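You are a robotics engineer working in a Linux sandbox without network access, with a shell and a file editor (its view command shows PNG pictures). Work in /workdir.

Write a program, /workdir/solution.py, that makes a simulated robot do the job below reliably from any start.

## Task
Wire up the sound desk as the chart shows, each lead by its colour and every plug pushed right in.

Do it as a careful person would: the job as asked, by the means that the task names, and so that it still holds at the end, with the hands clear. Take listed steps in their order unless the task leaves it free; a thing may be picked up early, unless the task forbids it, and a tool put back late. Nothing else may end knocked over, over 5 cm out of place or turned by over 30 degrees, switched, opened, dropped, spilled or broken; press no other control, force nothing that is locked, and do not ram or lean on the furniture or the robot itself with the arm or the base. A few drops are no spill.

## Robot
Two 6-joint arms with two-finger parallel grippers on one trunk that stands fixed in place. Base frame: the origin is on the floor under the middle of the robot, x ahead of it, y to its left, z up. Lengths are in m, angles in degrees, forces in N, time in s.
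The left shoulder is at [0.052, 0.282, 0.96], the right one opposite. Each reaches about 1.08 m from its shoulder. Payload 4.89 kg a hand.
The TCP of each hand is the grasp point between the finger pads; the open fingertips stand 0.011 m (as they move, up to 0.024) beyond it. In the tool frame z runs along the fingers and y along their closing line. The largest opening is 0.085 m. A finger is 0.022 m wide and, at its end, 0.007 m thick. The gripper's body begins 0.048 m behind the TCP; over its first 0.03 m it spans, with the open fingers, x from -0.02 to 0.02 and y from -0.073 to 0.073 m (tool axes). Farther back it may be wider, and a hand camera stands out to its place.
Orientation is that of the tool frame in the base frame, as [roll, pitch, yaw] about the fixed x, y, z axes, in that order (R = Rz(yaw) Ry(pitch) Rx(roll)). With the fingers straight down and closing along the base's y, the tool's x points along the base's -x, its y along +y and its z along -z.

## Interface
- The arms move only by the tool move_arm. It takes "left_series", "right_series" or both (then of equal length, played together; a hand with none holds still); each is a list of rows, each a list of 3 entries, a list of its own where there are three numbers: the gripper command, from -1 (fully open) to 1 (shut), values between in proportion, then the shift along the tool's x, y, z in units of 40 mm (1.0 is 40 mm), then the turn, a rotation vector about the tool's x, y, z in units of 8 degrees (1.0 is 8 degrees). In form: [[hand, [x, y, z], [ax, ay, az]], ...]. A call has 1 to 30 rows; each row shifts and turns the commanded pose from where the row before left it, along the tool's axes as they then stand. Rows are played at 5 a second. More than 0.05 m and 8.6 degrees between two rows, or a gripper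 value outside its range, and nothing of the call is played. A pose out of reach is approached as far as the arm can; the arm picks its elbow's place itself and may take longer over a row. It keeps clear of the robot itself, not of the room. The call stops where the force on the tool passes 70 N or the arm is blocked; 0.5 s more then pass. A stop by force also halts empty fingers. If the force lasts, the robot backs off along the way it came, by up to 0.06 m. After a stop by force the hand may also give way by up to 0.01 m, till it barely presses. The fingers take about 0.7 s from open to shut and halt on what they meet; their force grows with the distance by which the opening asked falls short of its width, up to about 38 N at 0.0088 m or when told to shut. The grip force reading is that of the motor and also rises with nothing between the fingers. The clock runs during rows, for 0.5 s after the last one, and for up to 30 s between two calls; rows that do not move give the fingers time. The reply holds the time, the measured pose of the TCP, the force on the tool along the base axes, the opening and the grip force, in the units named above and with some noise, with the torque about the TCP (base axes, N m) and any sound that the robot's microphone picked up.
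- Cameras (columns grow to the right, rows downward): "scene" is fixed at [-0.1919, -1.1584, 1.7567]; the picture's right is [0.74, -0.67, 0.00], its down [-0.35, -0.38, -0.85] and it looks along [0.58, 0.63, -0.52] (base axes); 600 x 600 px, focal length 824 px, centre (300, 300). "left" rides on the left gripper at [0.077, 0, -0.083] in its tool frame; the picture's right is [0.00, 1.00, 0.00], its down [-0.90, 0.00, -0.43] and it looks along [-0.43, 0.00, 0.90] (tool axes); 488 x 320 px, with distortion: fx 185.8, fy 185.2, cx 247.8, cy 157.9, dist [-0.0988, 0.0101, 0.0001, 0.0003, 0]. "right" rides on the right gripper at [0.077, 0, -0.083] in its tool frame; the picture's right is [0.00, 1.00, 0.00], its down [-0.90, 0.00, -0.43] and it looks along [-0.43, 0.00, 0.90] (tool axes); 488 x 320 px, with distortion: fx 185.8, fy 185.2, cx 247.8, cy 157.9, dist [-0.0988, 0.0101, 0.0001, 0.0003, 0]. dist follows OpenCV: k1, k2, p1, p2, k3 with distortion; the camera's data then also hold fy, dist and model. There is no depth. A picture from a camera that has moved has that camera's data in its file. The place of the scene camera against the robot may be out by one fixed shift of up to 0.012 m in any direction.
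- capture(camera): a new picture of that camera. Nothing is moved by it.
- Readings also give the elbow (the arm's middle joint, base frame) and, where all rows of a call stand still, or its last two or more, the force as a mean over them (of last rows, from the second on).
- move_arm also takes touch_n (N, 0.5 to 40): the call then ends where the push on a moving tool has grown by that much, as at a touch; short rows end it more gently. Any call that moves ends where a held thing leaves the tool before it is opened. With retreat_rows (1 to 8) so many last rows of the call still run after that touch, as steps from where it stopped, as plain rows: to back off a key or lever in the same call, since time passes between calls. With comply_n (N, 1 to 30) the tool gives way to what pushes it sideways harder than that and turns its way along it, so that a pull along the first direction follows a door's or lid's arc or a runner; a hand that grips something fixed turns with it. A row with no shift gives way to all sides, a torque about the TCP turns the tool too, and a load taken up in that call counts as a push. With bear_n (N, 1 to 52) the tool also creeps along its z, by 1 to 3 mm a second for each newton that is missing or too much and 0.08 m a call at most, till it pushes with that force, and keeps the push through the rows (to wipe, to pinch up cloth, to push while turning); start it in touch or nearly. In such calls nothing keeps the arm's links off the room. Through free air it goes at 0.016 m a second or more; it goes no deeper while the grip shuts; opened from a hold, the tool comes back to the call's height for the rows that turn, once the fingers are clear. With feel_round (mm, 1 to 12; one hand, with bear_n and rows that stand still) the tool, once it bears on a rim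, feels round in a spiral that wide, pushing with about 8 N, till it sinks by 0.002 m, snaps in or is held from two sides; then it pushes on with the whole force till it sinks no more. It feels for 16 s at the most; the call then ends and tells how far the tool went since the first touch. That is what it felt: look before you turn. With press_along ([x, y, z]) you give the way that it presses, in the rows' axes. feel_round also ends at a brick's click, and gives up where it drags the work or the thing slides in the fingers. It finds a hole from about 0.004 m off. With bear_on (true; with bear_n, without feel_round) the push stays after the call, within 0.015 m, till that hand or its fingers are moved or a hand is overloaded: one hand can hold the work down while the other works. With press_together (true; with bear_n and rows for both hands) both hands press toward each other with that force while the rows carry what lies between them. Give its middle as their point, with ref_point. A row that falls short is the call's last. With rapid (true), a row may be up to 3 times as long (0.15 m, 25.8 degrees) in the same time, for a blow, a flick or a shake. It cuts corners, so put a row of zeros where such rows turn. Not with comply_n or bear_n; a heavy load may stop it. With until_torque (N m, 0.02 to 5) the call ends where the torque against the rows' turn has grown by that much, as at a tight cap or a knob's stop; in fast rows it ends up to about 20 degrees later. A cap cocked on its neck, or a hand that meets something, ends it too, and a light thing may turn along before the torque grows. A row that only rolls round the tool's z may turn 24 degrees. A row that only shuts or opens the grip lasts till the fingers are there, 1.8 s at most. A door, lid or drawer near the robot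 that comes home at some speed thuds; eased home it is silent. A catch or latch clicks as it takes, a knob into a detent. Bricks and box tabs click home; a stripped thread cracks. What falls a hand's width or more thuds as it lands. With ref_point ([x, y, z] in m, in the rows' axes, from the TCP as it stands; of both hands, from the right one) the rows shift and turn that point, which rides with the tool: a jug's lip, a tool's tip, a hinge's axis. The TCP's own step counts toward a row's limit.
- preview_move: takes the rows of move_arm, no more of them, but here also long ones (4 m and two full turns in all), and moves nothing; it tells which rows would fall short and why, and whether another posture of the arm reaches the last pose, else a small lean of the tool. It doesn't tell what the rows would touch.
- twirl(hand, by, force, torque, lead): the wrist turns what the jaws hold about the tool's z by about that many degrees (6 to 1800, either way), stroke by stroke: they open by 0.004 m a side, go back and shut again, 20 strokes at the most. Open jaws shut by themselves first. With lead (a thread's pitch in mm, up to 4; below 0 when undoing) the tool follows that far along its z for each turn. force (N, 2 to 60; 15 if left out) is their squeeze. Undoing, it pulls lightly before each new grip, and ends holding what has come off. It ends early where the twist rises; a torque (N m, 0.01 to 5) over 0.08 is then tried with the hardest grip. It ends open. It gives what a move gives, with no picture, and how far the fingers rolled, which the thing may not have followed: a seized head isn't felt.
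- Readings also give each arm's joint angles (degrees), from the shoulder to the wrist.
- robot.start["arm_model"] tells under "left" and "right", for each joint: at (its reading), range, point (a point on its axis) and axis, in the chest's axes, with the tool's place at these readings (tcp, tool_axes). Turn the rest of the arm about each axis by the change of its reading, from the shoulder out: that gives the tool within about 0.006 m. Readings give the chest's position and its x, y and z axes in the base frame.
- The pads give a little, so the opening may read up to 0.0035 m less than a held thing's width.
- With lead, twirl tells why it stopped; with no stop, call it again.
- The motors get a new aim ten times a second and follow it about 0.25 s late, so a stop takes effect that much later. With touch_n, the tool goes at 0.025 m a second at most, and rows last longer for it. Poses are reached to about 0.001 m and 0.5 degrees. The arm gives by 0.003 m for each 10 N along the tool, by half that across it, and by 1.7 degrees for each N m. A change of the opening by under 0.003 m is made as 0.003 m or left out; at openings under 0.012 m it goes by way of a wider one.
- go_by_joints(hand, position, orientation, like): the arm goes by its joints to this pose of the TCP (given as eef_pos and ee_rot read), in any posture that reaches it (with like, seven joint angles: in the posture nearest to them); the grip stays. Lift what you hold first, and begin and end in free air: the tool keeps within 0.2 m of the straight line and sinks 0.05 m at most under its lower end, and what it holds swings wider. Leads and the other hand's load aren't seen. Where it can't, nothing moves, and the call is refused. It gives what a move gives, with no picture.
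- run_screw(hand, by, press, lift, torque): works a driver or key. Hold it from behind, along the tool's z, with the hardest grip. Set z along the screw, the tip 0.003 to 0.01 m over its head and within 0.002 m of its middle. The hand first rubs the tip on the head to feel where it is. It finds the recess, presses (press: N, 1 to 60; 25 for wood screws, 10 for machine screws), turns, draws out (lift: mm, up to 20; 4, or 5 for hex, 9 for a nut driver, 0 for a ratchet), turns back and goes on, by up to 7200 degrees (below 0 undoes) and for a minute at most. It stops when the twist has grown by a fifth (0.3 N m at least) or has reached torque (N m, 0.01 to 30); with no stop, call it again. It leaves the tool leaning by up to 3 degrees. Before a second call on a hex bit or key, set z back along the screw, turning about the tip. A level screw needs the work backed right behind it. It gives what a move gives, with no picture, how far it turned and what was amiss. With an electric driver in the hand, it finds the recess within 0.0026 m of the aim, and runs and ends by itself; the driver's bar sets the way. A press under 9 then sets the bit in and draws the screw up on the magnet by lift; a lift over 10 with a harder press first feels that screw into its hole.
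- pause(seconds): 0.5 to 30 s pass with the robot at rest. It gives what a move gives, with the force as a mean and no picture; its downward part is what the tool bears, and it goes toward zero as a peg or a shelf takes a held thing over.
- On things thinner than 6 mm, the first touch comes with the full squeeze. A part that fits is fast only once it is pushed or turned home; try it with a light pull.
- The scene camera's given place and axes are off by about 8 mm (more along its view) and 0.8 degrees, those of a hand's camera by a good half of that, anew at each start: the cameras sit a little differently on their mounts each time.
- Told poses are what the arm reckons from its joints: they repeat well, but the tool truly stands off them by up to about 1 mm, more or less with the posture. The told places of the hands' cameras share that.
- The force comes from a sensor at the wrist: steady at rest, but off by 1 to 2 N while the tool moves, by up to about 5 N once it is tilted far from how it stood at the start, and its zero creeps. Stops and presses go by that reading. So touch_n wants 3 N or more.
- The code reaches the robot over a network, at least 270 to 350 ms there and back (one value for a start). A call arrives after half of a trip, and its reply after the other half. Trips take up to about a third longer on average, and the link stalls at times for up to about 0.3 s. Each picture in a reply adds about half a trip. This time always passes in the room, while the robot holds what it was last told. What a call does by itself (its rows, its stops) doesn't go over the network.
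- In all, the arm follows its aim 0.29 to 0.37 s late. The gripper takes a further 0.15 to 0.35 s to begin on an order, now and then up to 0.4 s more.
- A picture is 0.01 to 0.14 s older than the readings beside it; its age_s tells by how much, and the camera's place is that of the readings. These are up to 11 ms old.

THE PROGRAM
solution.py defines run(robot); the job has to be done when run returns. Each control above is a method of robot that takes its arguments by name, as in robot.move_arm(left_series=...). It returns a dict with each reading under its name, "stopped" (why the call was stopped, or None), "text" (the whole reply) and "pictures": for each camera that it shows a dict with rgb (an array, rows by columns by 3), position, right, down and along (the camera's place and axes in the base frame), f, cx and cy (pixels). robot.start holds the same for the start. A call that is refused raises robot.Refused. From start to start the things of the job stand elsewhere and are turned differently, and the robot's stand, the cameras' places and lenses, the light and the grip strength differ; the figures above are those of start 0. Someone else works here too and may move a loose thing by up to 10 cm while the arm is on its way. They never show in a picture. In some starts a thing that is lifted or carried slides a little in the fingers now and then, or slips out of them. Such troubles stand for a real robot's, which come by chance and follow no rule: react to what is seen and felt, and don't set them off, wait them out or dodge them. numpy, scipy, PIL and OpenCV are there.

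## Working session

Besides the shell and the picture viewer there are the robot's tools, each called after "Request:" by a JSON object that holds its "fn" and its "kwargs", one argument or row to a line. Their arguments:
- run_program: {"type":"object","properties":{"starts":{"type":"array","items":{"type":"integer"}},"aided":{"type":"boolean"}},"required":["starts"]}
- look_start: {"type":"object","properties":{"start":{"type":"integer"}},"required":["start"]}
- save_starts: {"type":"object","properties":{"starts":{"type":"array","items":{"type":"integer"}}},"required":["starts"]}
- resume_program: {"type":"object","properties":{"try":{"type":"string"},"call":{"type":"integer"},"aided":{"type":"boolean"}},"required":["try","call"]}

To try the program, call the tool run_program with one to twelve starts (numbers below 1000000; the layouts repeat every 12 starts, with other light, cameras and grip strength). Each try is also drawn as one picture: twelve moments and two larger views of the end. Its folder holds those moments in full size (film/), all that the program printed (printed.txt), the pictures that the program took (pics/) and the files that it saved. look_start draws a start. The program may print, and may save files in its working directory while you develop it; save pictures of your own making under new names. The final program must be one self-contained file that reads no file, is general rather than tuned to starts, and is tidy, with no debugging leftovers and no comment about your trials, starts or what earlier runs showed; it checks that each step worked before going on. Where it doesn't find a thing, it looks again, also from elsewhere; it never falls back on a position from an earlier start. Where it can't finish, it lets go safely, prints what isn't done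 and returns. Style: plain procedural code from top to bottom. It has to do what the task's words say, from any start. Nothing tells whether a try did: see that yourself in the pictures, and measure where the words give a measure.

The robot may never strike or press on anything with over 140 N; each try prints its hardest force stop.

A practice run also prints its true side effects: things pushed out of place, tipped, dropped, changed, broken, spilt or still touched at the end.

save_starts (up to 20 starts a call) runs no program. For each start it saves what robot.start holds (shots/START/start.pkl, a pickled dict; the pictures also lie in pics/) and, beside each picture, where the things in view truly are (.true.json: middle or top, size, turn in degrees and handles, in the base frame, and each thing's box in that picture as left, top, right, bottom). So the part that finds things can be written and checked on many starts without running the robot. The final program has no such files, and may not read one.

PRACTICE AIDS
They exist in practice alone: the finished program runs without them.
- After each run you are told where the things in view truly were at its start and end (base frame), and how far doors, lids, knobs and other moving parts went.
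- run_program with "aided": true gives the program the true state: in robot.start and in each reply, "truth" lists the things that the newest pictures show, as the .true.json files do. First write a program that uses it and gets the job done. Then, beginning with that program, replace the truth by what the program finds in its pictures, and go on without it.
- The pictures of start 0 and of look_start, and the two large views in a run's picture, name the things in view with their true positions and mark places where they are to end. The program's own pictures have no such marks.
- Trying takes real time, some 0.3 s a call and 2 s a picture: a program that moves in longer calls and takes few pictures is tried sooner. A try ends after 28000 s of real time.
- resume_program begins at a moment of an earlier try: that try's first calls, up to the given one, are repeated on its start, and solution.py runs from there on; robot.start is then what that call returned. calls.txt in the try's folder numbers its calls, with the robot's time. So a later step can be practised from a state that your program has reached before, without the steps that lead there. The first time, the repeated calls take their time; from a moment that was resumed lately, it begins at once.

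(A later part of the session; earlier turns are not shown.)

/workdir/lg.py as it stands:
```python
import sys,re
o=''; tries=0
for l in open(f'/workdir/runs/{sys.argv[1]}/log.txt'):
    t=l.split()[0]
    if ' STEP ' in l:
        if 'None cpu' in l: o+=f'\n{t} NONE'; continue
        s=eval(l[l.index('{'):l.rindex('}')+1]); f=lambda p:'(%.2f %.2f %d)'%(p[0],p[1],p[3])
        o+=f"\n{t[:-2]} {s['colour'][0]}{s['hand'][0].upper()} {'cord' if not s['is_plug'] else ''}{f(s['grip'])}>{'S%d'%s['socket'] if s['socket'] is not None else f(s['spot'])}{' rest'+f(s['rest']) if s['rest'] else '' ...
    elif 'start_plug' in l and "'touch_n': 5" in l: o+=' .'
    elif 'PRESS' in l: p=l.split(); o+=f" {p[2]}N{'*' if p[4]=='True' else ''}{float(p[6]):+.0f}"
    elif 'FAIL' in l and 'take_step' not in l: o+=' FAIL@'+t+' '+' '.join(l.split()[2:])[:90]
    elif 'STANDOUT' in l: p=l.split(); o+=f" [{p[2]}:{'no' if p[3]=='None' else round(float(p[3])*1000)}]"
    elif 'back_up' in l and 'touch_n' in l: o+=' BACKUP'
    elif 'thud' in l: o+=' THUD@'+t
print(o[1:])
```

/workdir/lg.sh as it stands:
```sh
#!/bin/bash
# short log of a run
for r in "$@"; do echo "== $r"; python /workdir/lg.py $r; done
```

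```bash
cd /workdir && ls && wc -l src/*.py && ./lg.sh 015_start12 015_start14 015_start21 015_start23
```

```text
build.sh
d7.py
dbg.py
dev.py
ed.py
exp_base.py
exp_grasp.py
kin.py
lg.py
lg.sh
mkres.py
mont.py
pics
rd.py
runs
shots
show.py
solution.py
src
start0
t1.py
t10.py
t11.py
t12.py
t13.py
t14.py
t15.py
t16.py
t17.py
t18.py
t19.py
t2.py
t3.py
t4.py
t5.py
t6.py
t7.py
t8.py
t9.py
v
vis.py
x1.py
   63 src/a_head.py
  112 src/b_motion.py
  140 src/c_camera.py
  174 src/d_boxes.py
  191 src/e_leads.py
  181 src/f_plan.py
  298 src/g_actions.py
   46 src/h_run.py
 1205 total
== 015_start12
39 rR (0.66 -0.33 -90)>S5 rest(0.69 -0.32 -120) c8.8 . 15N+8 17N*+2
130 rR (0.68 -0.31 -83)>S7 c0.1 . 14N+6 21N*+1
193 gL (0.63 0.02 -101)>S3 rest(0.69 0.32 120) c8.5 . . 13N+6 22N*+1
290 gL (0.67 0.29 81)>S1 c0.1 . 12N+6 20N*+1
353 yR (0.86 -0.45 -83)>(0.65 0.00 90) rest(0.65 -0.38 -90) c11.9
408 yL (0.65 0.00 87)>S2 rest(0.69 0.36 120) c0.7 . 13N+7 17N*+2
499 yL (0.68 0.32 70)>S0 c0.1 BACKUP . 13N+8 18N*+1
572 bL (0.82 0.41 82)>(0.65 0.00 -90) rest(0.65 0.38 90) c12.6
627 bR (0.65 -0.00 -88)>S4 rest(0.69 -0.28 -120) c0.7 . 13N+7 24N*+3
718 bR (0.68 -0.24 -69)>S6 c0.0 . 12N+6 20N*+1
780 pL (0.86 0.38 72)>(0.65 0.00 -90) rest(0.65 0.38 90) c14.5
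834 pR (0.65 -0.00 -88)>S8 rest(0.69 -0.47 -120) c0.7 . . 11N+9 16N*+2
929 pR (0.68 -0.46 -86)>S9 c0.3 BACKUP . . 14N+7 16N*+0 [0:3] [1:3] [2:0] [3:0] [4:1] [5:1] [6:0] [7:0] [8:0] [9:0]
== 015_start14
41 rR (0.63 -0.05 98)>S5 rest(0.69 -0.32 -120) c8.5 . 14N+7 19N*+1
133 rR (0.68 -0.26 -62)>S7 c0.1 . 13N+6 18N*+2
193 gL (0.72 0.39 101)>S3 rest(0.77 0.35 105) c9.4 . . . . 14N+6 19N*+0
296 gL (0.74 0.27 55)>S1 c0.1 . 13N+7 17N*-0
354 pL (0.68 0.39 92)>(0.65 0.00 -90) rest(0.65 0.38 90) c10.2
409 pR (0.65 0.00 -88)>S8 rest(0.69 -0.47 -120) c0.7 . . 13N+9 18N*+2
504 pR (0.69 -0.43 -67)>S9 c0.2 BACKUP . 16N+8 18N*+1
576 yR (0.90 -0.50 -82)>(0.65 0.00 90) rest(0.65 -0.38 -90) c12.4
631 yL (0.66 0.00 83)>S2 rest(0.69 0.36 120) c0.7 . 14N+6 22N*+1
722 yL (0.69 0.33 66)>S0 c0.1 BACKUP . 17N+8 18N*-2
794 bL (0.84 0.36 88)>(0.65 0.00 -90) rest(0.65 0.38 90) c17.4
848 bR (0.65 0.00 -89)>S6 rest(0.67 0.16 125) c1.9 . 13N+6 21N*+2
936 bL (0.65 0.15 94)>S4 c0.1 . 11N+7 18N*+1 [0:0] [1:-1] [2:0] [3:0] [4:1] [5:1] [6:0] [7:0] [8:0] [9:0]
== 015_start21
41 gL (0.61 -0.00 -92)>S3 rest(0.69 0.32 120) c8.3 . . 16N+7 21N*-1
139 gL (0.66 0.30 88)>S1 c0.1 . 11N+6 18N*-1
199 rR (0.71 -0.09 97)>S5 rest(0.69 -0.32 -120) c9.3 . 12N+6 22N*+1
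288 rR (0.67 -0.30 -86)>S7 c0.1 . 11N+6 22N*+1
347 yR (0.84 -0.50 -83)>(0.65 0.00 90) rest(0.65 -0.38 -90) c11.7
402 yL (0.65 0.00 88)>S2 rest(0.69 0.36 120) c0.7 . 13N+7 18N*+0
491 yL (0.69 0.32 68)>S0 c0.1 BACKUP . 7N-1 22N-3 FAIL@556.6 push_home the plug did not go home in RECEIVER OUT [0:12] 16N*-0
590 pL (0.85 0.43 86)>(0.65 0.00 -90) rest(0.65 0.38 90) c12.4
643 pR (0.65 0.00 -84)>S8 rest(0.69 -0.47 -120) c0.7 . 12N+5 23N*+1
735 pR (0.69 -0.44 -68)>S9 c0.2 . 14N+6 16N*+0
790.6 NONE
794 bL (0.82 0.35 84)>(0.65 0.00 -90) rest(0.65 0.38 90) c15.9
848 bR (0.65 -0.00 -88)>S4 rest(0.77 -0.31 -105) c2.1 . 14N+6 20N*+2
935 bR cord(0.70 -0.17 -67)>(0.78 -0.19 -110) c8.8
962 bR (0.76 -0.30 -82)>S6 c0.5 . 18N+22 . . 14N+17 . . . . . 12N+17 . 11N+16 . 18N+24 . 19N+16 FAIL@1062.2 start_plug the hole of RECORDER LEFT was not found [6:no]
1082 bR (0.76 -0.30 -82)>S6 c4.3 BACKUP . . 17N+19 . 14N+13 50N+20 FAIL@1157.6 push_home the plug did not go home in RECORDER LEFT [6:no]
1169 bL cord(0.79 -0.11 18)>(0.71 -0.18 -130) c9.3
== 015_start23
43 gL (0.62 -0.14 -101)>S3 rest(0.69 0.22 120) c8.4 . 14N+7 18N*+1
137 gL (0.66 0.20 90)>S1 c0.0 . 13N+16 51N+21 FAIL@191.7 push_home the plug did not go home in JINGLES OUT [1:26] 46N+23 FAIL@221.1 push_home the plug did not go home in JINGLES OUT FAIL@221.1 secure the plug did not go home in JINGLES OUT [1:25] 51N+22 FAIL@251.8 push_home the plug did not go home in JINGLES OUT FAIL@251.8 secure the plug did not go home in JINGLES OUT [1:20] 23N*+2
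292 rR (0.69 -0.46 -92)>S5 rest(0.69 -0.42 -120) c9.1 . . 14N+10 21N*+2
387 rR (0.67 -0.41 -89)>S7 c0.2 . 15N+6 20N*+1
452 yR (0.80 -0.58 -84)>S2 rest(0.67 0.24 125) c10.2 . . 16N+16 . . . . . . . . . FAIL@564.8 start_plug the hole of MIXER MIC was not found [2:no]
586 yL (0.64 0.29 65)>S2 rest(0.69 0.26 120) c0.6
```

```bash
cd /workdir && cat src/a_head.py src/b_motion.py src/c_camera.py
```

```text
"""Wire up the sound desk as its chart shows.

The hand cameras are calibrated, the boxes are found by their lettering and the chart is
read. Then, one plug at a time: look at the table, choose the easiest next step (plug a plug
in, or first move it to where it can be gripped), do it and check it.
"""
import re
from itertools import permutations, product

import cv2
import numpy as np
from scipy.ndimage import map_coordinates
from scipy.optimize import least_squares, minimize
from scipy.spatial import cKDTree
from scipy.spatial.transform import Rotation

SIDE = {"left": 1, "right": -1}
OPEN = 0.085

# The boxes in the chart's order, sizes in mm: name and its printed width, the box's width and
# height, and for each socket its label, the label's width and height and its offset to the left.
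BOXES = [
    ("RECEIVER", 57, 70, 66, [("OUT", 26.1, 9.1, 0)]),
    ("JINGLES", 58.3, 70, 68, [("OUT", 26.1, 9.1, 0)]),
    ("MIXER", 43.7, 178, 72, [("MIC", 21.7, 9.2, 63), ("LINE", 28.6, 9.2, 21),
                              ("LEFT", 32, 9.2, -21), ("RIGHT", 36.7, 8.9, -63)]),
    ("RECORDER", 77.8, 136, 72, [("LEFT", 32, 9.2, 42), ("RIGHT", 36.7, 8.9, 0),
                                 ("MONITOR", 36.4, 5.8, -42)]),
    ("SPEAKER", 65.5, 80, 136, [("INPUT", 36.4, 9.1, 0)]),
]
SOCKETS = [(box, index) for box in range(len(BOXES)) for index in range(len(BOXES[box][4]))]
BOX_DEPTH = 0.11
SOCKET_HEIGHT = 0.034
LABEL_ABOVE_SOCKET = 0.0186
NAME_BELOW_SOCKET = 0.0226

HUES = {"red": 3, "yellow": 46, "green": 131, "blue": 220, "purple": 273}

# A plug, measured from the middle of its coloured barrel, and a lead as a chain of links.
BARREL_RADIUS = 0.007
BARREL_END = 0.015
BOOT_END = 0.024
PIN_END = 0.046
LINK = 0.063
LINKS = 6

# Handling: the hand's tilt and opening at a grip, the least gap to other things, how a lead
# hangs from a held plug and how far its plugs lie apart when it is laid out.
GRIP_TILT = 8
GRIP_OPENING = 0.024
LEAST_ROOM = 0.003
CLOSE_LOOK_BIAS = 0.0032
HANGING_LENGTH = 0.41
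HANGING_BEHIND = 0.045
LAID_LENGTH = 0.32
RIGHT_IN = 0.003

# Where to try for a socket's hole, in mm to the left and up.
HOLE_SEARCH = [(0, 0), (0, -2), (0, 2), (2, 0), (-2, 0), (2, -2), (-2, -2), (2, 2), (-2, 2),
               (0, -4.5), (0, 4.5)]

MOST_STEPS = 60
MOST_TROUBLES = 15


# ---------------------------------------------------------------- arm geometry
# A pose is [x, y, z, heading, tilt, lean]: the fingers point down and close across the
# heading, tilt turns them forward along it, and lean rolls the hand about it.

def axes_of(pose):
    pose = np.asarray(pose, float)
    angles = np.stack([pose[..., 3], pose[..., 5], 180 - pose[..., 4]], -1)
    return Rotation.from_euler("ZXY", angles, degrees=True).as_matrix()


def pose_of(job, hand):
    turn = Rotation.from_euler("xyz", job["reading"][hand + "_ee_rot"], degrees=True)
    heading, lean, pitch = (turn * Rotation.from_euler("y", np.pi)).as_euler("ZXY", degrees=True)
    return np.r_[job["reading"][hand + "_eef_pos"], heading, -pitch, lean]


def direction(heading):
    angle = np.radians(heading)
    return np.stack([np.cos(angle), np.sin(angle), np.zeros_like(angle)], -1)


def heading_of(vector):
    return np.degrees(np.arctan2(vector[..., 1], vector[..., 0]))


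def wrap(angle):
    return (angle + 180) % 360 - 180


def moved(pose, x=0.0, y=0.0, z=0.0):
    return pose + np.array([x, y, z, 0, 0, 0])


def along(pose, distance):
    return moved(pose, *distance * direction(pose[3]))


def partner_of(hand):
    return "right" if hand == "left" else "left"


def reaches(hand, poses):
    """Whether the arm gets to each pose with some bend left in its elbow and wrist."""
    poses = np.atleast_2d(poses)
    side, fingers = SIDE[hand], axes_of(poses)[:, :, 2]
    wrist = poses[:, :3] - 0.242 * fingers - [0.06, 0.42 * side, 0.96]
    swing = heading_of(wrist) + side * np.degrees(np.arcsin(0.134 / np.hypot(*wrist[:, :2].T)))
    offset = np.cross(fingers, direction(swing + 90))
    wrist -= 0.1 * offset / np.linalg.norm(offset, axis=1, keepdims=True)
    stretch = np.hypot((wrist * direction(swing)).sum(1), wrist[:, 2])
    return (stretch < 0.803) & (abs(poses[:, 3] - swing) < 165) & (abs(poses[:, 3]) < 172)


def fingertip(opening):
    """How far the fingertips stand beyond the TCP."""
    return 0.024 - 0.013 * (opening / OPEN) ** 2


# ---------------------------------------------------------------- moving

def between(waypoints, step):
    """Poses along the waypoints, at most one row apart."""
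    poses = [np.asarray(waypoints[0], float)]
    for goal in waypoints[1:]:
        change = goal - poses[-1]
        count = max(np.linalg.norm(change[:3]) / step, np.linalg.norm(change[3:]) / 7, 1)
        poses += list(np.linspace(poses[-1], goal, int(np.ceil(count)) + 1)[1:])
    return np.array(poses)


def move(job, paths, step=0.04, rest=0, **options):
    """Play the waypoints of one or both hands; returns why it stopped early, or None."""
    series = {}
    for hand, waypoints in paths.items():
        poses = between([pose_of(job, hand)] + list(waypoints), step)
        axes = axes_of(poses)
        series[hand] = [
            [(axes[i].T @ (poses[i + 1, :3] - poses[i, :3]) / 0.04).tolist(),
             (Rotation.from_matrix(axes[i].T @ axes[i + 1]).as_rotvec(degrees=True) / 8).tolist()]
            for i in range(len(poses) - 1)]
    count = max(len(rows) for rows in series.values()) + rest
    job["heard"] = ""
    for first in range(0, count, 30):
        call = {}
        for hand, rows in series.items():
            rows = rows + [[[0, 0, 0], [0, 0, 0]]] * (count - len(rows))
            grip = 1 - 2 * job["opening"][hand] / OPEN
            call[hand + "_series"] = [[grip] + row for row in rows[first:first + 30]]
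        job["reading"] = job["robot"].move_arm(**call, **options)
        job["heard"] += "".join(re.findall("heard:.*", job["reading"]["text"]))
        if job["reading"]["stopped"]:
            return job["reading"]["stopped"]
    return None


def go(job, paths, **options):
    """A move through free air, which has to arrive."""
    stopped = move(job, paths, **options)
    if stopped:
        raise RuntimeError("a move was stopped: " + stopped)
    for hand, waypoints in paths.items():
        if np.linalg.norm((pose_of(job, hand) - waypoints[-1])[:3]) > 0.008:
            raise RuntimeError("the %s hand fell short of its aim" % hand)


def set_fingers(job, hand, opening):
    """Open or shut the fingers in place; returns the width that they reach."""
    job["opening"][hand] = opening
    move(job, {hand: []}, rest=3)
    return job["reading"][hand + "_width"]


# ---------------------------------------------------------------- cameras

def snap(job, hand):
    """A picture of a hand's camera, together with the tool's pose."""
    picture = job["robot"].capture(camera=hand)["pictures"][hand]
    pose = pose_of(job, hand)
    view = {"hand": hand, "rgb": picture["rgb"], "tcp": pose[:3], "tool": axes_of(pose),
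            "opening": job["reading"][hand + "_width"], "dist": np.array(picture["dist"], float),
            "lens": np.array([[picture["f"], 0, picture["cx"] - 0.5],
                              [0, picture["fy"], picture["cy"] - 0.5], [0, 0, 1]])}
    if hand not in job["mount"]:
        axes = np.column_stack([picture["right"], picture["down"], picture["along"]])
        job["mount"][hand] = np.r_[view["tool"].T @ (picture["position"] - pose[:3]),
                                   Rotation.from_matrix(view["tool"].T @ axes).as_rotvec()]
    return mounted(view, job["mount"][hand])


def mounted(view, mount):
    """The view, with the camera at the given place and turn in the tool frame."""
    return dict(view, eye=view["tcp"] + view["tool"] @ mount[:3],
                axes=view["tool"] @ Rotation.from_rotvec(mount[3:]).as_matrix())


def project(view, points):
    local = (points - view["eye"]) @ view["axes"]
    x, y = np.moveaxis(local[..., :2] / np.maximum(local[..., 2:], 1e-3), -1, 0)
    k1, k2, p1, p2, k3 = view["dist"]
    r2 = np.minimum(x * x + y * y, 4)
    scale = 1 + r2 * (k1 + r2 * (k2 + r2 * k3))
    bent = np.stack([x * scale + 2 * p1 * x * y + p2 * (r2 + 2 * x * x),
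                     y * scale + 2 * p2 * x * y + p1 * (r2 + 2 * y * y)], -1)
    return bent * np.diag(view["lens"])[:2] + view["lens"][:2, 2]


def rays_of(view, pixels):
    """Camera-frame rays through the pixels."""
    flat = cv2.undistortPointsIter(np.reshape(pixels, (-1, 1, 2)).astype(float), view["lens"],
                                   view["dist"], None, None, (cv2.TERM_CRITERIA_COUNT, 20, 0))
    return np.c_[flat[:, 0], np.ones(len(flat))]


def sample(view, image, grid):
    """What an image of this view shows at a two-dimensional grid of points."""
    pixels = project(view, grid).astype(np.float32)
    return cv2.remap(image, pixels[..., 0], pixels[..., 1], cv2.INTER_LINEAR)


def unhidden(view):
    """Mask of the pixels that the hand's own fingers leave free."""
    mask = np.ones(view["rgb"].shape[:2], np.float32)
    half, tip = view["opening"] / 2, fingertip(view["opening"])
    for side in (1, -1):
        pad = corners_of((-0.013, 0.012), (half - 0.001, half + 0.012), (tip - 0.042, tip))
        link = np.r_[corners_of((-0.017, 0.017), (half + 0.003, half + 0.03), (tip - 0.038,)),
                     corners_of((-0.021, 0.021), (0, 0.08), (-0.085,))]
        palm = corners_of((-0.03, 0.021), (0, 0.04), (-0.09, -0.052))
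        for part in (pad, link, palm):
            corners = view["tcp"] + (part * [1, side, 1]) @ view["tool"].T
            pixels = project(view, np.linspace(corners[:, None], corners[None], 5).reshape(-1, 3))
            cv2.fillConvexPoly(mask, cv2.convexHull(pixels.round().astype(np.int32)), 0)
    return mask


def corners_of(xs, ys, zs):
    return np.array([(x, y, z) for x in xs for y in ys for z in zs])


def matched_features(views):
    """Pairs of views and the rays along which both see the same feature."""
    sift, features, pairs = cv2.SIFT_create(contrastThreshold=0.02), [], []
    for view in views:
        grey = cv2.cvtColor(view["rgb"], cv2.COLOR_RGB2GRAY)
        grey = cv2.resize(grey, None, fx=2, fy=2, interpolation=cv2.INTER_CUBIC)
        mask = cv2.resize(unhidden(view).astype(np.uint8), None, fx=2, fy=2)
        spots, looks = sift.detectAndCompute(grey, mask)
        features.append((rays_of(view, cv2.KeyPoint_convert(spots) / 2 - 0.375), looks))
    for i, (rays, looks) in enumerate(features):
        for j, (other_rays, other_looks) in enumerate(features[:i]):
            for best, second in cv2.BFMatcher().knnMatch(looks, other_looks, k=2):
                if best.distance < 0.7 * second.distance:
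                    pairs.append((i, j, rays[best.queryIdx], other_rays[best.trainIdx]))
    return [np.array(column) for column in zip(*pairs)]


def triangulate(views, mount, pairs):
    """For each pair of rays: by how many pixels they miss each other, and where they meet."""
    placed = [mounted(view, mount) for view in views]
    eyes, axes = (np.array([view[key] for view in placed]) for key in ("eye", "axes"))
    i, j, a, b = pairs
    a, b = np.einsum("nij,nj->ni", axes[i], a), np.einsum("nij,nj->ni", axes[j], b)
    base, normal = eyes[j] - eyes[i], np.cross(a, b)
    slopes = np.c_[np.einsum("nji,nj->ni", axes[i], np.cross(b, base))[:, :2],
                   np.einsum("nji,nj->ni", axes[j], np.cross(base, a))[:, :2]]
    miss = views[0]["lens"][0, 0] * (normal * base).sum(1) / np.linalg.norm(slopes, axis=1)
    depth = (np.cross(base, b) * normal).sum(1) / (normal * normal).sum(1)
    return miss, eyes[i] + a * depth[:, None], depth


def finger_misfit(view):
    """Find the edges of the open pads; returns how far a mount puts them off, in pixels."""
    grey = cv2.GaussianBlur(view["rgb"].max(2).astype(np.float32), (0, 0), 0.8)
    half, tip = view["opening"] / 2, fingertip(view["opening"])
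    edges = [((0.009, half + 0.0025, tip - 0.001), (0.009, half + 0.0055, tip - 0.001), (0, 0, 1)),
             ((0.004, half + 0.0002, tip), (-0.007, half + 0.0002, tip), (0, -1, 0)),
             ((-0.011, half, tip - 0.008), (-0.011, half, tip - 0.03), (0, -1, 0))]
    offsets, marks = np.arange(-0.007, 0.007, 0.0001), []
    for edge in np.concatenate([np.array(edges) * [1, side, 1] for side in (1, -1)]):
        first, last, outward = edge @ view["tool"].T
        line = view["tcp"] + np.linspace(first, last, 9)
        strip = sample(view, grey, line[:, None] + offsets[:, None] * outward)
        rise = np.gradient(cv2.GaussianBlur(strip, (15, 1), 0), axis=1).argmax(1)
        pixels = project(view, line + np.median(offsets[rise]) * outward)
        along = (pixels[-1] - pixels[0]) / np.linalg.norm(pixels[-1] - pixels[0])
        marks.append((line[4], pixels[4], [-along[1], along[0]]))
    points, pixels, across = (np.array(column) for column in zip(*marks))
    return lambda mount: ((project(mounted(view, mount), points) - pixels) * across).sum(1)


def calibrate(job, hand, views, finger_view):
    """Fit the camera's mount to its views and to its fingers; returns the points it saw."""
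    mount = job["mount"][hand]
    pairs = matched_features(views)
    miss, _, depth = triangulate(views, mount, pairs)
    pairs = [column[(abs(miss) < 8) & (depth > 0.1) & (depth < 0.7)] for column in pairs]
    if len(pairs[0]) < 50:
        raise RuntimeError("too little is seen to calibrate the %s camera" % hand)

    def scene_misfit(mount):
        miss = triangulate(views, mount, pairs)[0]
        return miss / np.sqrt(np.hypot(0.3, miss))

    mount = least_squares(scene_misfit, mount, loss="cauchy", x_scale=0.001).x
    fingers = finger_misfit(mounted(finger_view, mount))
    mount = least_squares(lambda mount: np.r_[scene_misfit(mount), np.repeat(fingers(mount), 40)],
                          mount, loss="cauchy", x_scale=0.001).x
    job["mount"][hand] = mount
    miss, points, _ = triangulate(views, mount, pairs)
    return points[abs(miss) < 0.6]
```

```bash
cd /workdir && cat src/d_boxes.py src/e_leads.py
```

```text
# ---------------------------------------------------------------- boxes and chart
# A box's place is [x, y, z, heading, roll]: the middle of its face at socket height, the
# way in which a plug goes in, and how far its left side is raised.

def on_face(place, left, up=0.0, deep=0.0):
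    """Points given along a box's face, above its sockets and into the box."""
    axes = Rotation.from_euler("ZX", place[3:], degrees=True).as_matrix()
    return place[:3] + np.stack(np.broadcast_arrays(deep, left, up), -1) @ axes.T


def socket_at(job, socket):
    box, index = SOCKETS[socket]
    return on_face(job["places"][box], BOXES[box][4][index][3] / 1000)


def box_corners(job, box):
    half, height = BOXES[box][2] / 2000, BOXES[box][3] / 1000
    corners = corners_of((-half, half), (-SOCKET_HEIGHT, height - SOCKET_HEIGHT), (0, BOX_DEPTH))
    return on_face(job["places"][box], *corners.T)


def box_gap(job, points):
    """Distance from each point to the nearest box."""
    gaps = []
    for place, (_, _, width, height, _) in zip(job["places"], BOXES):
        half = np.array([BOX_DEPTH, width / 1000, height / 1000]) / 2
        local = (points - place[:3]) @ Rotation.from_euler("z", place[3], degrees=True).as_matrix()
        beyond = abs(local - [half[0], 0, half[2] - SOCKET_HEIGHT]) - half
        gaps.append(np.linalg.norm(np.maximum(beyond, 0), axis=-1))
    return np.min(gaps, axis=0)


def socket_name(socket):
    box, index = SOCKETS[socket]
    return "%s %s" % (BOXES[box][0], BOXES[box][4][index][0])


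def lettering(box):
    """For each word on the box's face: a grid of places on the face, and the ink on them."""
    name, name_width, _, _, labels = BOXES[box]
    words = [(name, name_width, 9.6, 0, -NAME_BELOW_SOCKET)]
    words += [label + (LABEL_ABOVE_SOCKET,) for label in labels]
    patches = []
    for text, width, height, left, up in words:
        ink = np.zeros((160, 1100), np.uint8)
        cv2.putText(ink, text, (20, 120), cv2.FONT_HERSHEY_SIMPLEX, 4, 255, 17, cv2.LINE_AA)
        x, y, w, h = cv2.boundingRect(ink)
        ink = cv2.resize(ink[y:y + h, x:x + w], (round(width * 10), round(height * 10)))
        ink = cv2.GaussianBlur(np.pad(ink, 20).astype(np.float32), (0, 0), 7)
        lefts, ups = np.meshgrid(*[(count - 1) / 2e4 - np.arange(count) / 1e4
                                   for count in ink.shape[::-1]])
        sign = -1 if name == "JINGLES" else 1
        patches.append([part[2::7, 2::7] for part in (lefts + left / 1000, ups + up, sign * ink)])
    return patches


def standard(values):
    values = values - values.mean()
    return values / (np.linalg.norm(values) + 1e-6)


def grey_of(view):
    """Brightness, with not-a-number where the fingers are."""
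    return np.where(unhidden(view) > 0, view["rgb"].mean(2), np.nan).astype(np.float32)


def row_of_faces(points):
    """Place of the upright plane that holds most of the points: the boxes' lettering."""
    best = []
    for heading in np.arange(-15, 15, 0.5):
        depth = points @ direction(heading)
        near = abs(depth[:, None] - depth[::5]) < 0.002
        best.append((near.sum(0).max(), heading, points[near[:, near.sum(0).argmax()]]))
    _, heading, inside = max(best, key=lambda entry: entry[0])
    labels = np.percentile(inside[:, 2], 60)
    return np.r_[inside[:, :2].mean(0), labels - LABEL_ABOVE_SOCKET, heading, 0]


def search_box(views, box, around, span, depths):
    """The most likely places of a box's lettering, up to a span beside a given place."""
    patches, cell = lettering(box), 0.0007
    rise, reach = 14, round(span / cell)
    lefts, ups = np.meshgrid((reach + 140 - np.arange(2 * reach + 281)) * cell,
                             (rise + 40 - np.arange(2 * rise + 90)) * cell)
    greys = [np.nan_to_num(grey_of(view), nan=80) for view in views]
    scores = np.zeros((len(depths), 2 * rise + 1, 2 * reach + 1))
    for score, deep in zip(scores, depths):
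        grid = on_face(around, lefts, ups, deep)
        flats = [sample(view, grey, grid) for view, grey in zip(views, greys)]
        for word_lefts, word_ups, ink in patches:
            row, column = 40 - round(word_ups[0, 0] / cell), 140 - round(word_lefts[0, 0] / cell)
            part = np.s_[row:row + 2 * rise + len(ink), column:column + 2 * reach + ink.shape[1]]
            matches = [cv2.matchTemplate(flat[part], ink, cv2.TM_CCOEFF_NORMED) for flat in flats]
            score += np.sort(matches, axis=0)[-2:].mean(0)
    guesses = []
    for _ in range(3):
        layer, row, column = np.unravel_index(scores.argmax(), scores.shape)
        point = on_face(around, (reach - column) * cell, (rise - row) * cell, depths[layer])
        guesses.append(np.r_[point, around[3:]])
        scores[:, :, max(column - 6, 0):column + 7] = -9
    return guesses


def fit_box(views, box, guess):
    """Refine a box's place on its lettering; returns how well that matches, and the place."""
    words, patches = [], lettering(box)
    for view in views:
        grey = grey_of(view)
        for lefts, ups, ink in patches:
            points = on_face(guess, lefts, ups)
            distance = np.linalg.norm(points.mean((0, 1)) - view["eye"])
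            if distance < 0.35 and sample(view, grey, points).min() > 0:
                words.append((view, np.nan_to_num(grey), lefts, ups, standard(ink), distance ** -3))
    if len(words) < 2:
        return 0.0, guess
    units = np.array([0.001, 0.001, 0.001, 2, 1])

    def match(change):
        place = guess + change * units
        matches = [(standard(sample(view, grey, on_face(place, lefts, ups))) * ink).sum()
                   for view, grey, lefts, ups, ink, _ in words]
        return np.average(np.maximum(matches, 0) ** 3, weights=[word[-1] for word in words])

    first = max(([deep, 0, up, turn, 0] for deep in (-2, 0, 2) for up in (-2, -1, 0, 1, 2)
                 for turn in (-2, 0, 2)), key=match)
    best = minimize(lambda change: -match(change), first, method="Nelder-Mead", options={
        "initial_simplex": first + np.eye(6, 5), "xatol": 0.05, "fatol": 1e-4, "maxfev": 400})
    return np.cbrt(-best.fun), guess + best.x * units


def locate_box(views, box, around, span, depths, least):
    """The box's place if the views show it near another place, else None."""
    fits = [fit_box(views, box, guess) for guess in search_box(views, box, around, span, depths)]
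    match, place = max(fits, key=lambda fit: fit[0])
    return place if match > least else None


def colour_maps(rgb, white):
    """For each lead colour, how fully each pixel shows it, from 0 to 1."""
    smooth = cv2.GaussianBlur(rgb.astype(np.float32), (0, 0), 0.5) / np.float32(white)
    hue, _, value = cv2.split(cv2.cvtColor(smooth, cv2.COLOR_RGB2HSV))
    strength = np.clip(((value - smooth.min(2)) / (value + 0.1) - 0.1) / 0.3, 0, 1)
    return {colour: strength * np.clip((21 - abs(wrap(hue - own))) / 7, 0, 1)
            for colour, own in HUES.items()}


def read_chart(job, views, points):
    """The lead colour of each socket, from where the chart's lines run down side by side."""
    middle = job["places"][2]
    behind = points[((points - middle[:3]) @ direction(middle[3]) > BOX_DEPTH + 0.02)
                    & (points[:, 2] > middle[2] + 0.02)]
    if len(behind) < 20:
        return None
    terms = np.c_[np.ones(len(behind)), behind[:, 1:] - np.median(behind[:, 1:], axis=0)]
    plane = least_squares(lambda plane: terms @ plane - behind[:, 0],
                          [np.median(behind[:, 0]), 0, 0.5], loss="cauchy", f_scale=0.003).x
    ys, zs = np.meshgrid(np.arange(0.28, -0.28, -0.001), np.arange(-0.13, 0.13, 0.002))
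    grid = np.stack([plane[0] + plane[1] * ys + plane[2] * zs, ys, zs], -1)
    grid[..., 1:] += np.median(behind[:, 1:], axis=0)
    colours, votes = list(HUES), []
    for view in views:
        middle_of_card = sample(view, view["rgb"], grid[30:-30, 180:-180]).reshape(-1, 3)
        white = np.median(middle_of_card[np.argsort(middle_of_card.min(1))[-3000:]], axis=0)
        maps = colour_maps(view["rgb"], white)
        flat = np.stack([sample(view, maps[colour] * unhidden(view), grid) for colour in colours])
        for row in np.moveaxis(flat, 1, 0):
            ends = np.flatnonzero(np.diff(np.r_[0, row.max(0) > 0.35, 0])).reshape(-1, 2)
            lines = [colours[row[:, a:b].sum(1).argmax()] for a, b in ends if 2 <= b - a <= 12]
            if sorted(lines) == sorted(colours * 2):
                votes.append(tuple(lines))
    reading = max(votes, key=votes.count, default=None)
    return reading if votes.count(reading) >= 4 else None


# ---------------------------------------------------------------- leads
# A plug is [x, y, z, heading]: the middle of its barrel, and where its pin points.

def level_grid(job, low, high, cell):
    """Points over a rectangle of the table, at the height of a lying plug's axis."""
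    xs, ys = np.meshgrid(np.arange(low[0], high[0], cell), np.arange(low[1], high[1], cell),
                         indexing="ij")
    return np.stack([xs, ys, np.full_like(xs, job["table"] + BARREL_RADIUS)], -1)


def table_border(view, start, heading):
    """Where the table's top ends, going from a point on it along a heading."""
    far, aside = np.meshgrid(np.arange(0, 0.6, 0.001), np.linspace(-0.12, 0.12, 41))
    grid = start + far[..., None] * direction(heading) + aside[..., None] * direction(heading + 90)
    profile = np.percentile(sample(view, view["rgb"].mean(2), grid), 70, axis=0)
    profile = profile[:np.flatnonzero(profile > 0)[-1] - 10]
    drop = profile[:-6] - profile[6:]
    return grid[20, 3 + drop.argmax() if drop.max() > 0.1 * np.median(profile) else len(drop)]


def measure_table(job, views):
    """Find the table's near edge and its sides, and the colour that each camera gives its top."""
    fronts, sides = [], []
    for view in views:
        start = np.array([job["rail"][0] - 0.15, view["eye"][1], job["table"]])
        fronts.append(table_border(view, start, 180)[0])
        sides.append(table_border(view, start, 90 * SIDE[view["hand"]])[1])
        top = sample(view, view["rgb"], level_grid(job, start - 0.1, start + 0.1, 0.002))
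        job["white"][view["hand"]] = np.median(top, axis=(0, 1))
    job["low"] = np.array([max(fronts), min(sides)])
    job["high"] = np.array([job["rail"][0] + 0.2, max(sides)])


def table_margin(job, points):
    """How far each point lies inside the table's edges."""
    return np.minimum(points[..., :2] - job["low"], job["high"] - points[..., :2]).min(-1)


def seated_plug(job, socket):
    heading = job["places"][SOCKETS[socket][0]][3]
    return np.r_[socket_at(job, socket) - BARREL_END * direction(heading), heading]


def plug_points(plug, first=-BOOT_END, last=PIN_END):
    """Points that cover a stretch of a plug."""
    along, aside = np.meshgrid(np.linspace(first, last, 12), (-0.006, 0.006))
    return (plug[:3] + along.reshape(-1, 1) * direction(plug[3])
            + aside.reshape(-1, 1) * direction(plug[3] + 90))


def table_picture(job, views, low, high, cell):
    """The lead colours and the brightness on a rectangle of the table, as seen from above."""
    grid = level_grid(job, low, high, cell)
    bodies = [box_corners(job, box) for box in range(len(BOXES))]
    bodies += [plug_points(seated_plug(job, socket), -BARREL_END, BARREL_END) + [0, 0, rise]
               for socket in job["seated"] for rise in (-0.004, 0.006)]
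    picture = {"grid": grid, "cell": cell, "eyes": np.full(grid.shape, 9.0),
               "layers": {name: np.zeros(grid.shape[:2], np.float32) for name in [*HUES, "grey"]}}
    for view in views:
        eye, hidden = view["eye"], np.zeros(grid.shape[:2], np.uint8)
        for body in bodies:
            spread = (eye[2] - grid[0, 0, 2]) / np.maximum(eye[2] - body[:, 2:], 0.01)
            cells = (eye + (body - eye) * spread - grid[0, 0])[:, 1::-1] / cell
            cv2.fillConvexPoly(hidden, cv2.convexHull(cells.round().astype(np.int32)), 1)
        hidden = cv2.dilate(hidden, np.ones((round(0.003 / cell) * 2 + 1,) * 2, np.uint8))
        take = ((hidden == 0) & (sample(view, unhidden(view), grid) > 0.99)
                & (table_margin(job, grid) > 0.002) & ((grid - eye) @ view["axes"][:, 2] > 0.02)
                & (np.linalg.norm(grid - eye, axis=2) < np.linalg.norm(grid - picture["eyes"], axis=2)))
        white = job["white"][view["hand"]]
        layers = colour_maps(view["rgb"], white)
        layers["grey"] = (view["rgb"].mean(2) / white.mean()).astype(np.float32)
        for name, layer in layers.items():
            picture["layers"][name][take] = sample(view, layer, grid)[take]
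        picture["eyes"][take] = eye
    return picture


def value_at(picture, layer, points):
    cells = (points - picture["grid"][0, 0])[..., :2] / picture["cell"]
    return map_coordinates(picture["layers"][layer], np.moveaxis(cells, -1, 0), order=1)


def fit_plug(picture, colour, point):
    """The plug whose barrel best fits a blob of its colour, and how well it fits."""
    along, aside = np.meshgrid(np.linspace(-0.024, 0.024, 33), np.linspace(-0.014, 0.014, 21))
    shape = standard(np.clip((0.019 - abs(along)) / 0.004, 0, 1)
                     * np.clip((0.0095 - abs(aside)) / 0.003, 0, 1))
    units = np.array([0.001, 0.001, 4])

    def match(guess):
        x, y, heading = guess * units
        points = ([x, y, 0] + along[..., None] * direction(heading)
                  + aside[..., None] * direction(heading + 90))
        return (standard(value_at(picture, colour, points)) * shape).sum()

    guess = max((np.r_[point[:2], heading] / units for heading in range(0, 180, 15)), key=match)
    best = minimize(lambda guess: -match(guess), guess, method="Nelder-Mead",
                    options={"initial_simplex": guess + np.eye(4, 3), "xatol": 0.05, "fatol": 1e-4})
    x, y, heading = best.x * units
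    centre = np.array([x, y, point[2]])

    def tail(heading):
        boot = centre - np.linspace(0.018, 0.023, 4)[:, None] * direction(heading)
        fan = direction(heading + np.linspace(-30, 30, 9))[:, None]
        cord = boot[-1] - np.linspace(0.005, 0.03, 12)[:, None] * fan
        return value_at(picture, colour, cord).mean(1).max() - value_at(picture, "grey", boot).mean()

    return -best.fun, np.r_[centre, wrap(max(heading, heading + 180, key=tail))]


def find_plugs(picture, colour, count):
    """Up to so many plugs of a colour, the clearest first."""
    blobs = cv2.GaussianBlur(picture["layers"][colour], (0, 0), 0.005 / picture["cell"])
    found = []
    for _ in range(4 * count):
        row, column = np.unravel_index(blobs.argmax(), blobs.shape)
        if blobs[row, column] < 0.45:
            break
        cv2.circle(blobs, (int(column), int(row)), round(0.02 / picture["cell"]), 0, -1)
        match, plug = fit_plug(picture, colour, picture["grid"][row, column])
        if match > 0.7 and all(np.linalg.norm((plug - other)[:2]) > 0.012 for _, other in found):
            found.append((match, plug))
    return [plug for _, plug in sorted(found, key=lambda entry: -entry[0])[:count]]


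def trace_cord(picture, colour, point, heading):
    """Points along a cord, a sixth of a link apart, for as far as it can be followed."""
    points, misses, turns = [point], 0, np.arange(-32, 33, 4)
    while len(points) <= 6 * LINKS - 2 and misses < 4:
        ahead = points[-1] + np.linspace(0.004, 0.022, 10)[:, None, None] * direction(heading + turns)
        seen = np.average(value_at(picture, colour, ahead), axis=0, weights=np.linspace(2, 1, 10))
        best = (seen - abs(turns) / 300).argmax()
        misses = misses + 1 if seen[best] < 0.2 else 0
        heading += turns[best]
        points.append(points[-1] + LINK / 6 * direction(heading))
    return np.array(points[:len(points) - misses])


def cord_points(job, picture, colour):
    """Where a colour lies on the table; a cord is raised near a plug that is plugged in."""
    _, patches, sizes, _ = cv2.connectedComponentsWithStats(
        (picture["layers"][colour] > 0.3).astype(np.uint8))
    shown = (patches > 0) & (sizes[patches, cv2.CC_STAT_AREA] * picture["cell"] ** 2 > 2e-5)
    seen, eyes = picture["grid"][shown], picture["eyes"][shown]
    points = seen
    ends = [seated_plug(job, socket) for socket in job["seated"] if job["chart"][socket] == colour]
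    for _ in range(2 if ends else 0):
        distance = np.min([np.linalg.norm((points - end[:3])[:, :2], axis=1) for end in ends], 0)
        height = np.interp(distance, (0.06, 0.17), (SOCKET_HEIGHT - BARREL_RADIUS, 0))
        points = seen + (eyes - seen) * (height / (eyes - seen)[:, 2])[:, None]
    return np.vstack([points] + [plug_points(end, -0.04, BARREL_END) for end in ends])


def sockets_of(job, colour):
    """The filled and the empty sockets that the chart gives to a colour."""
    sockets = [socket for socket in range(len(SOCKETS)) if job["chart"][socket] == colour]
    return ([socket for socket in sockets if socket in job["seated"]],
            [socket for socket in sockets if socket not in job["seated"]])


def leads_in(job, picture):
    """For each colour, its loose plugs and all points that its lead covers."""
    leads = {}
    for colour in HUES:
        plugs = find_plugs(picture, colour, len(sockets_of(job, colour)[1]))
        points = [cord_points(job, picture, colour)] + [plug_points(plug) for plug in plugs]
        leads[colour] = {"plugs": plugs, "points": np.vstack(points)}
    return leads


def plug_standout(job, views, socket):
    """How far the plug in a socket stands out from home, or None if no plug shows there."""
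    seat, colour = seated_plug(job, socket), job["chart"][socket]
    forward, readings = direction(seat[3]), []
    outs, offsets = np.arange(-0.004, 0.026, 0.0005), np.r_[-7:-1, 1:9] / 1000
    for view in views:
        sight = np.cross(forward, np.cross(view["eye"] - seat[:3], forward))
        line = (seat[:3] + 0.0045 * sight / np.linalg.norm(sight)
                + (offsets - outs[:, None] - BARREL_END)[..., None] * forward)
        if sample(view, unhidden(view), line).min() < 1:
            continue
        white = job["white"][view["hand"]]
        barrel = sample(view, colour_maps(view["rgb"], white)[colour], line[:, 6:]).mean(1)
        boot = sample(view, (view["rgb"] / white).max(2), line[:, :6]).mean(1)
        bright = sample(view, (view["rgb"] / white).max(2), line[:, 6:]).mean(1)
        score = barrel * (1 - boot / np.maximum(bright, 0.05))
        readings.append((score.max(), outs[score.argmax()]))
    score, out = max(readings, default=(0, None))
    return out if score > 0.35 else None
```

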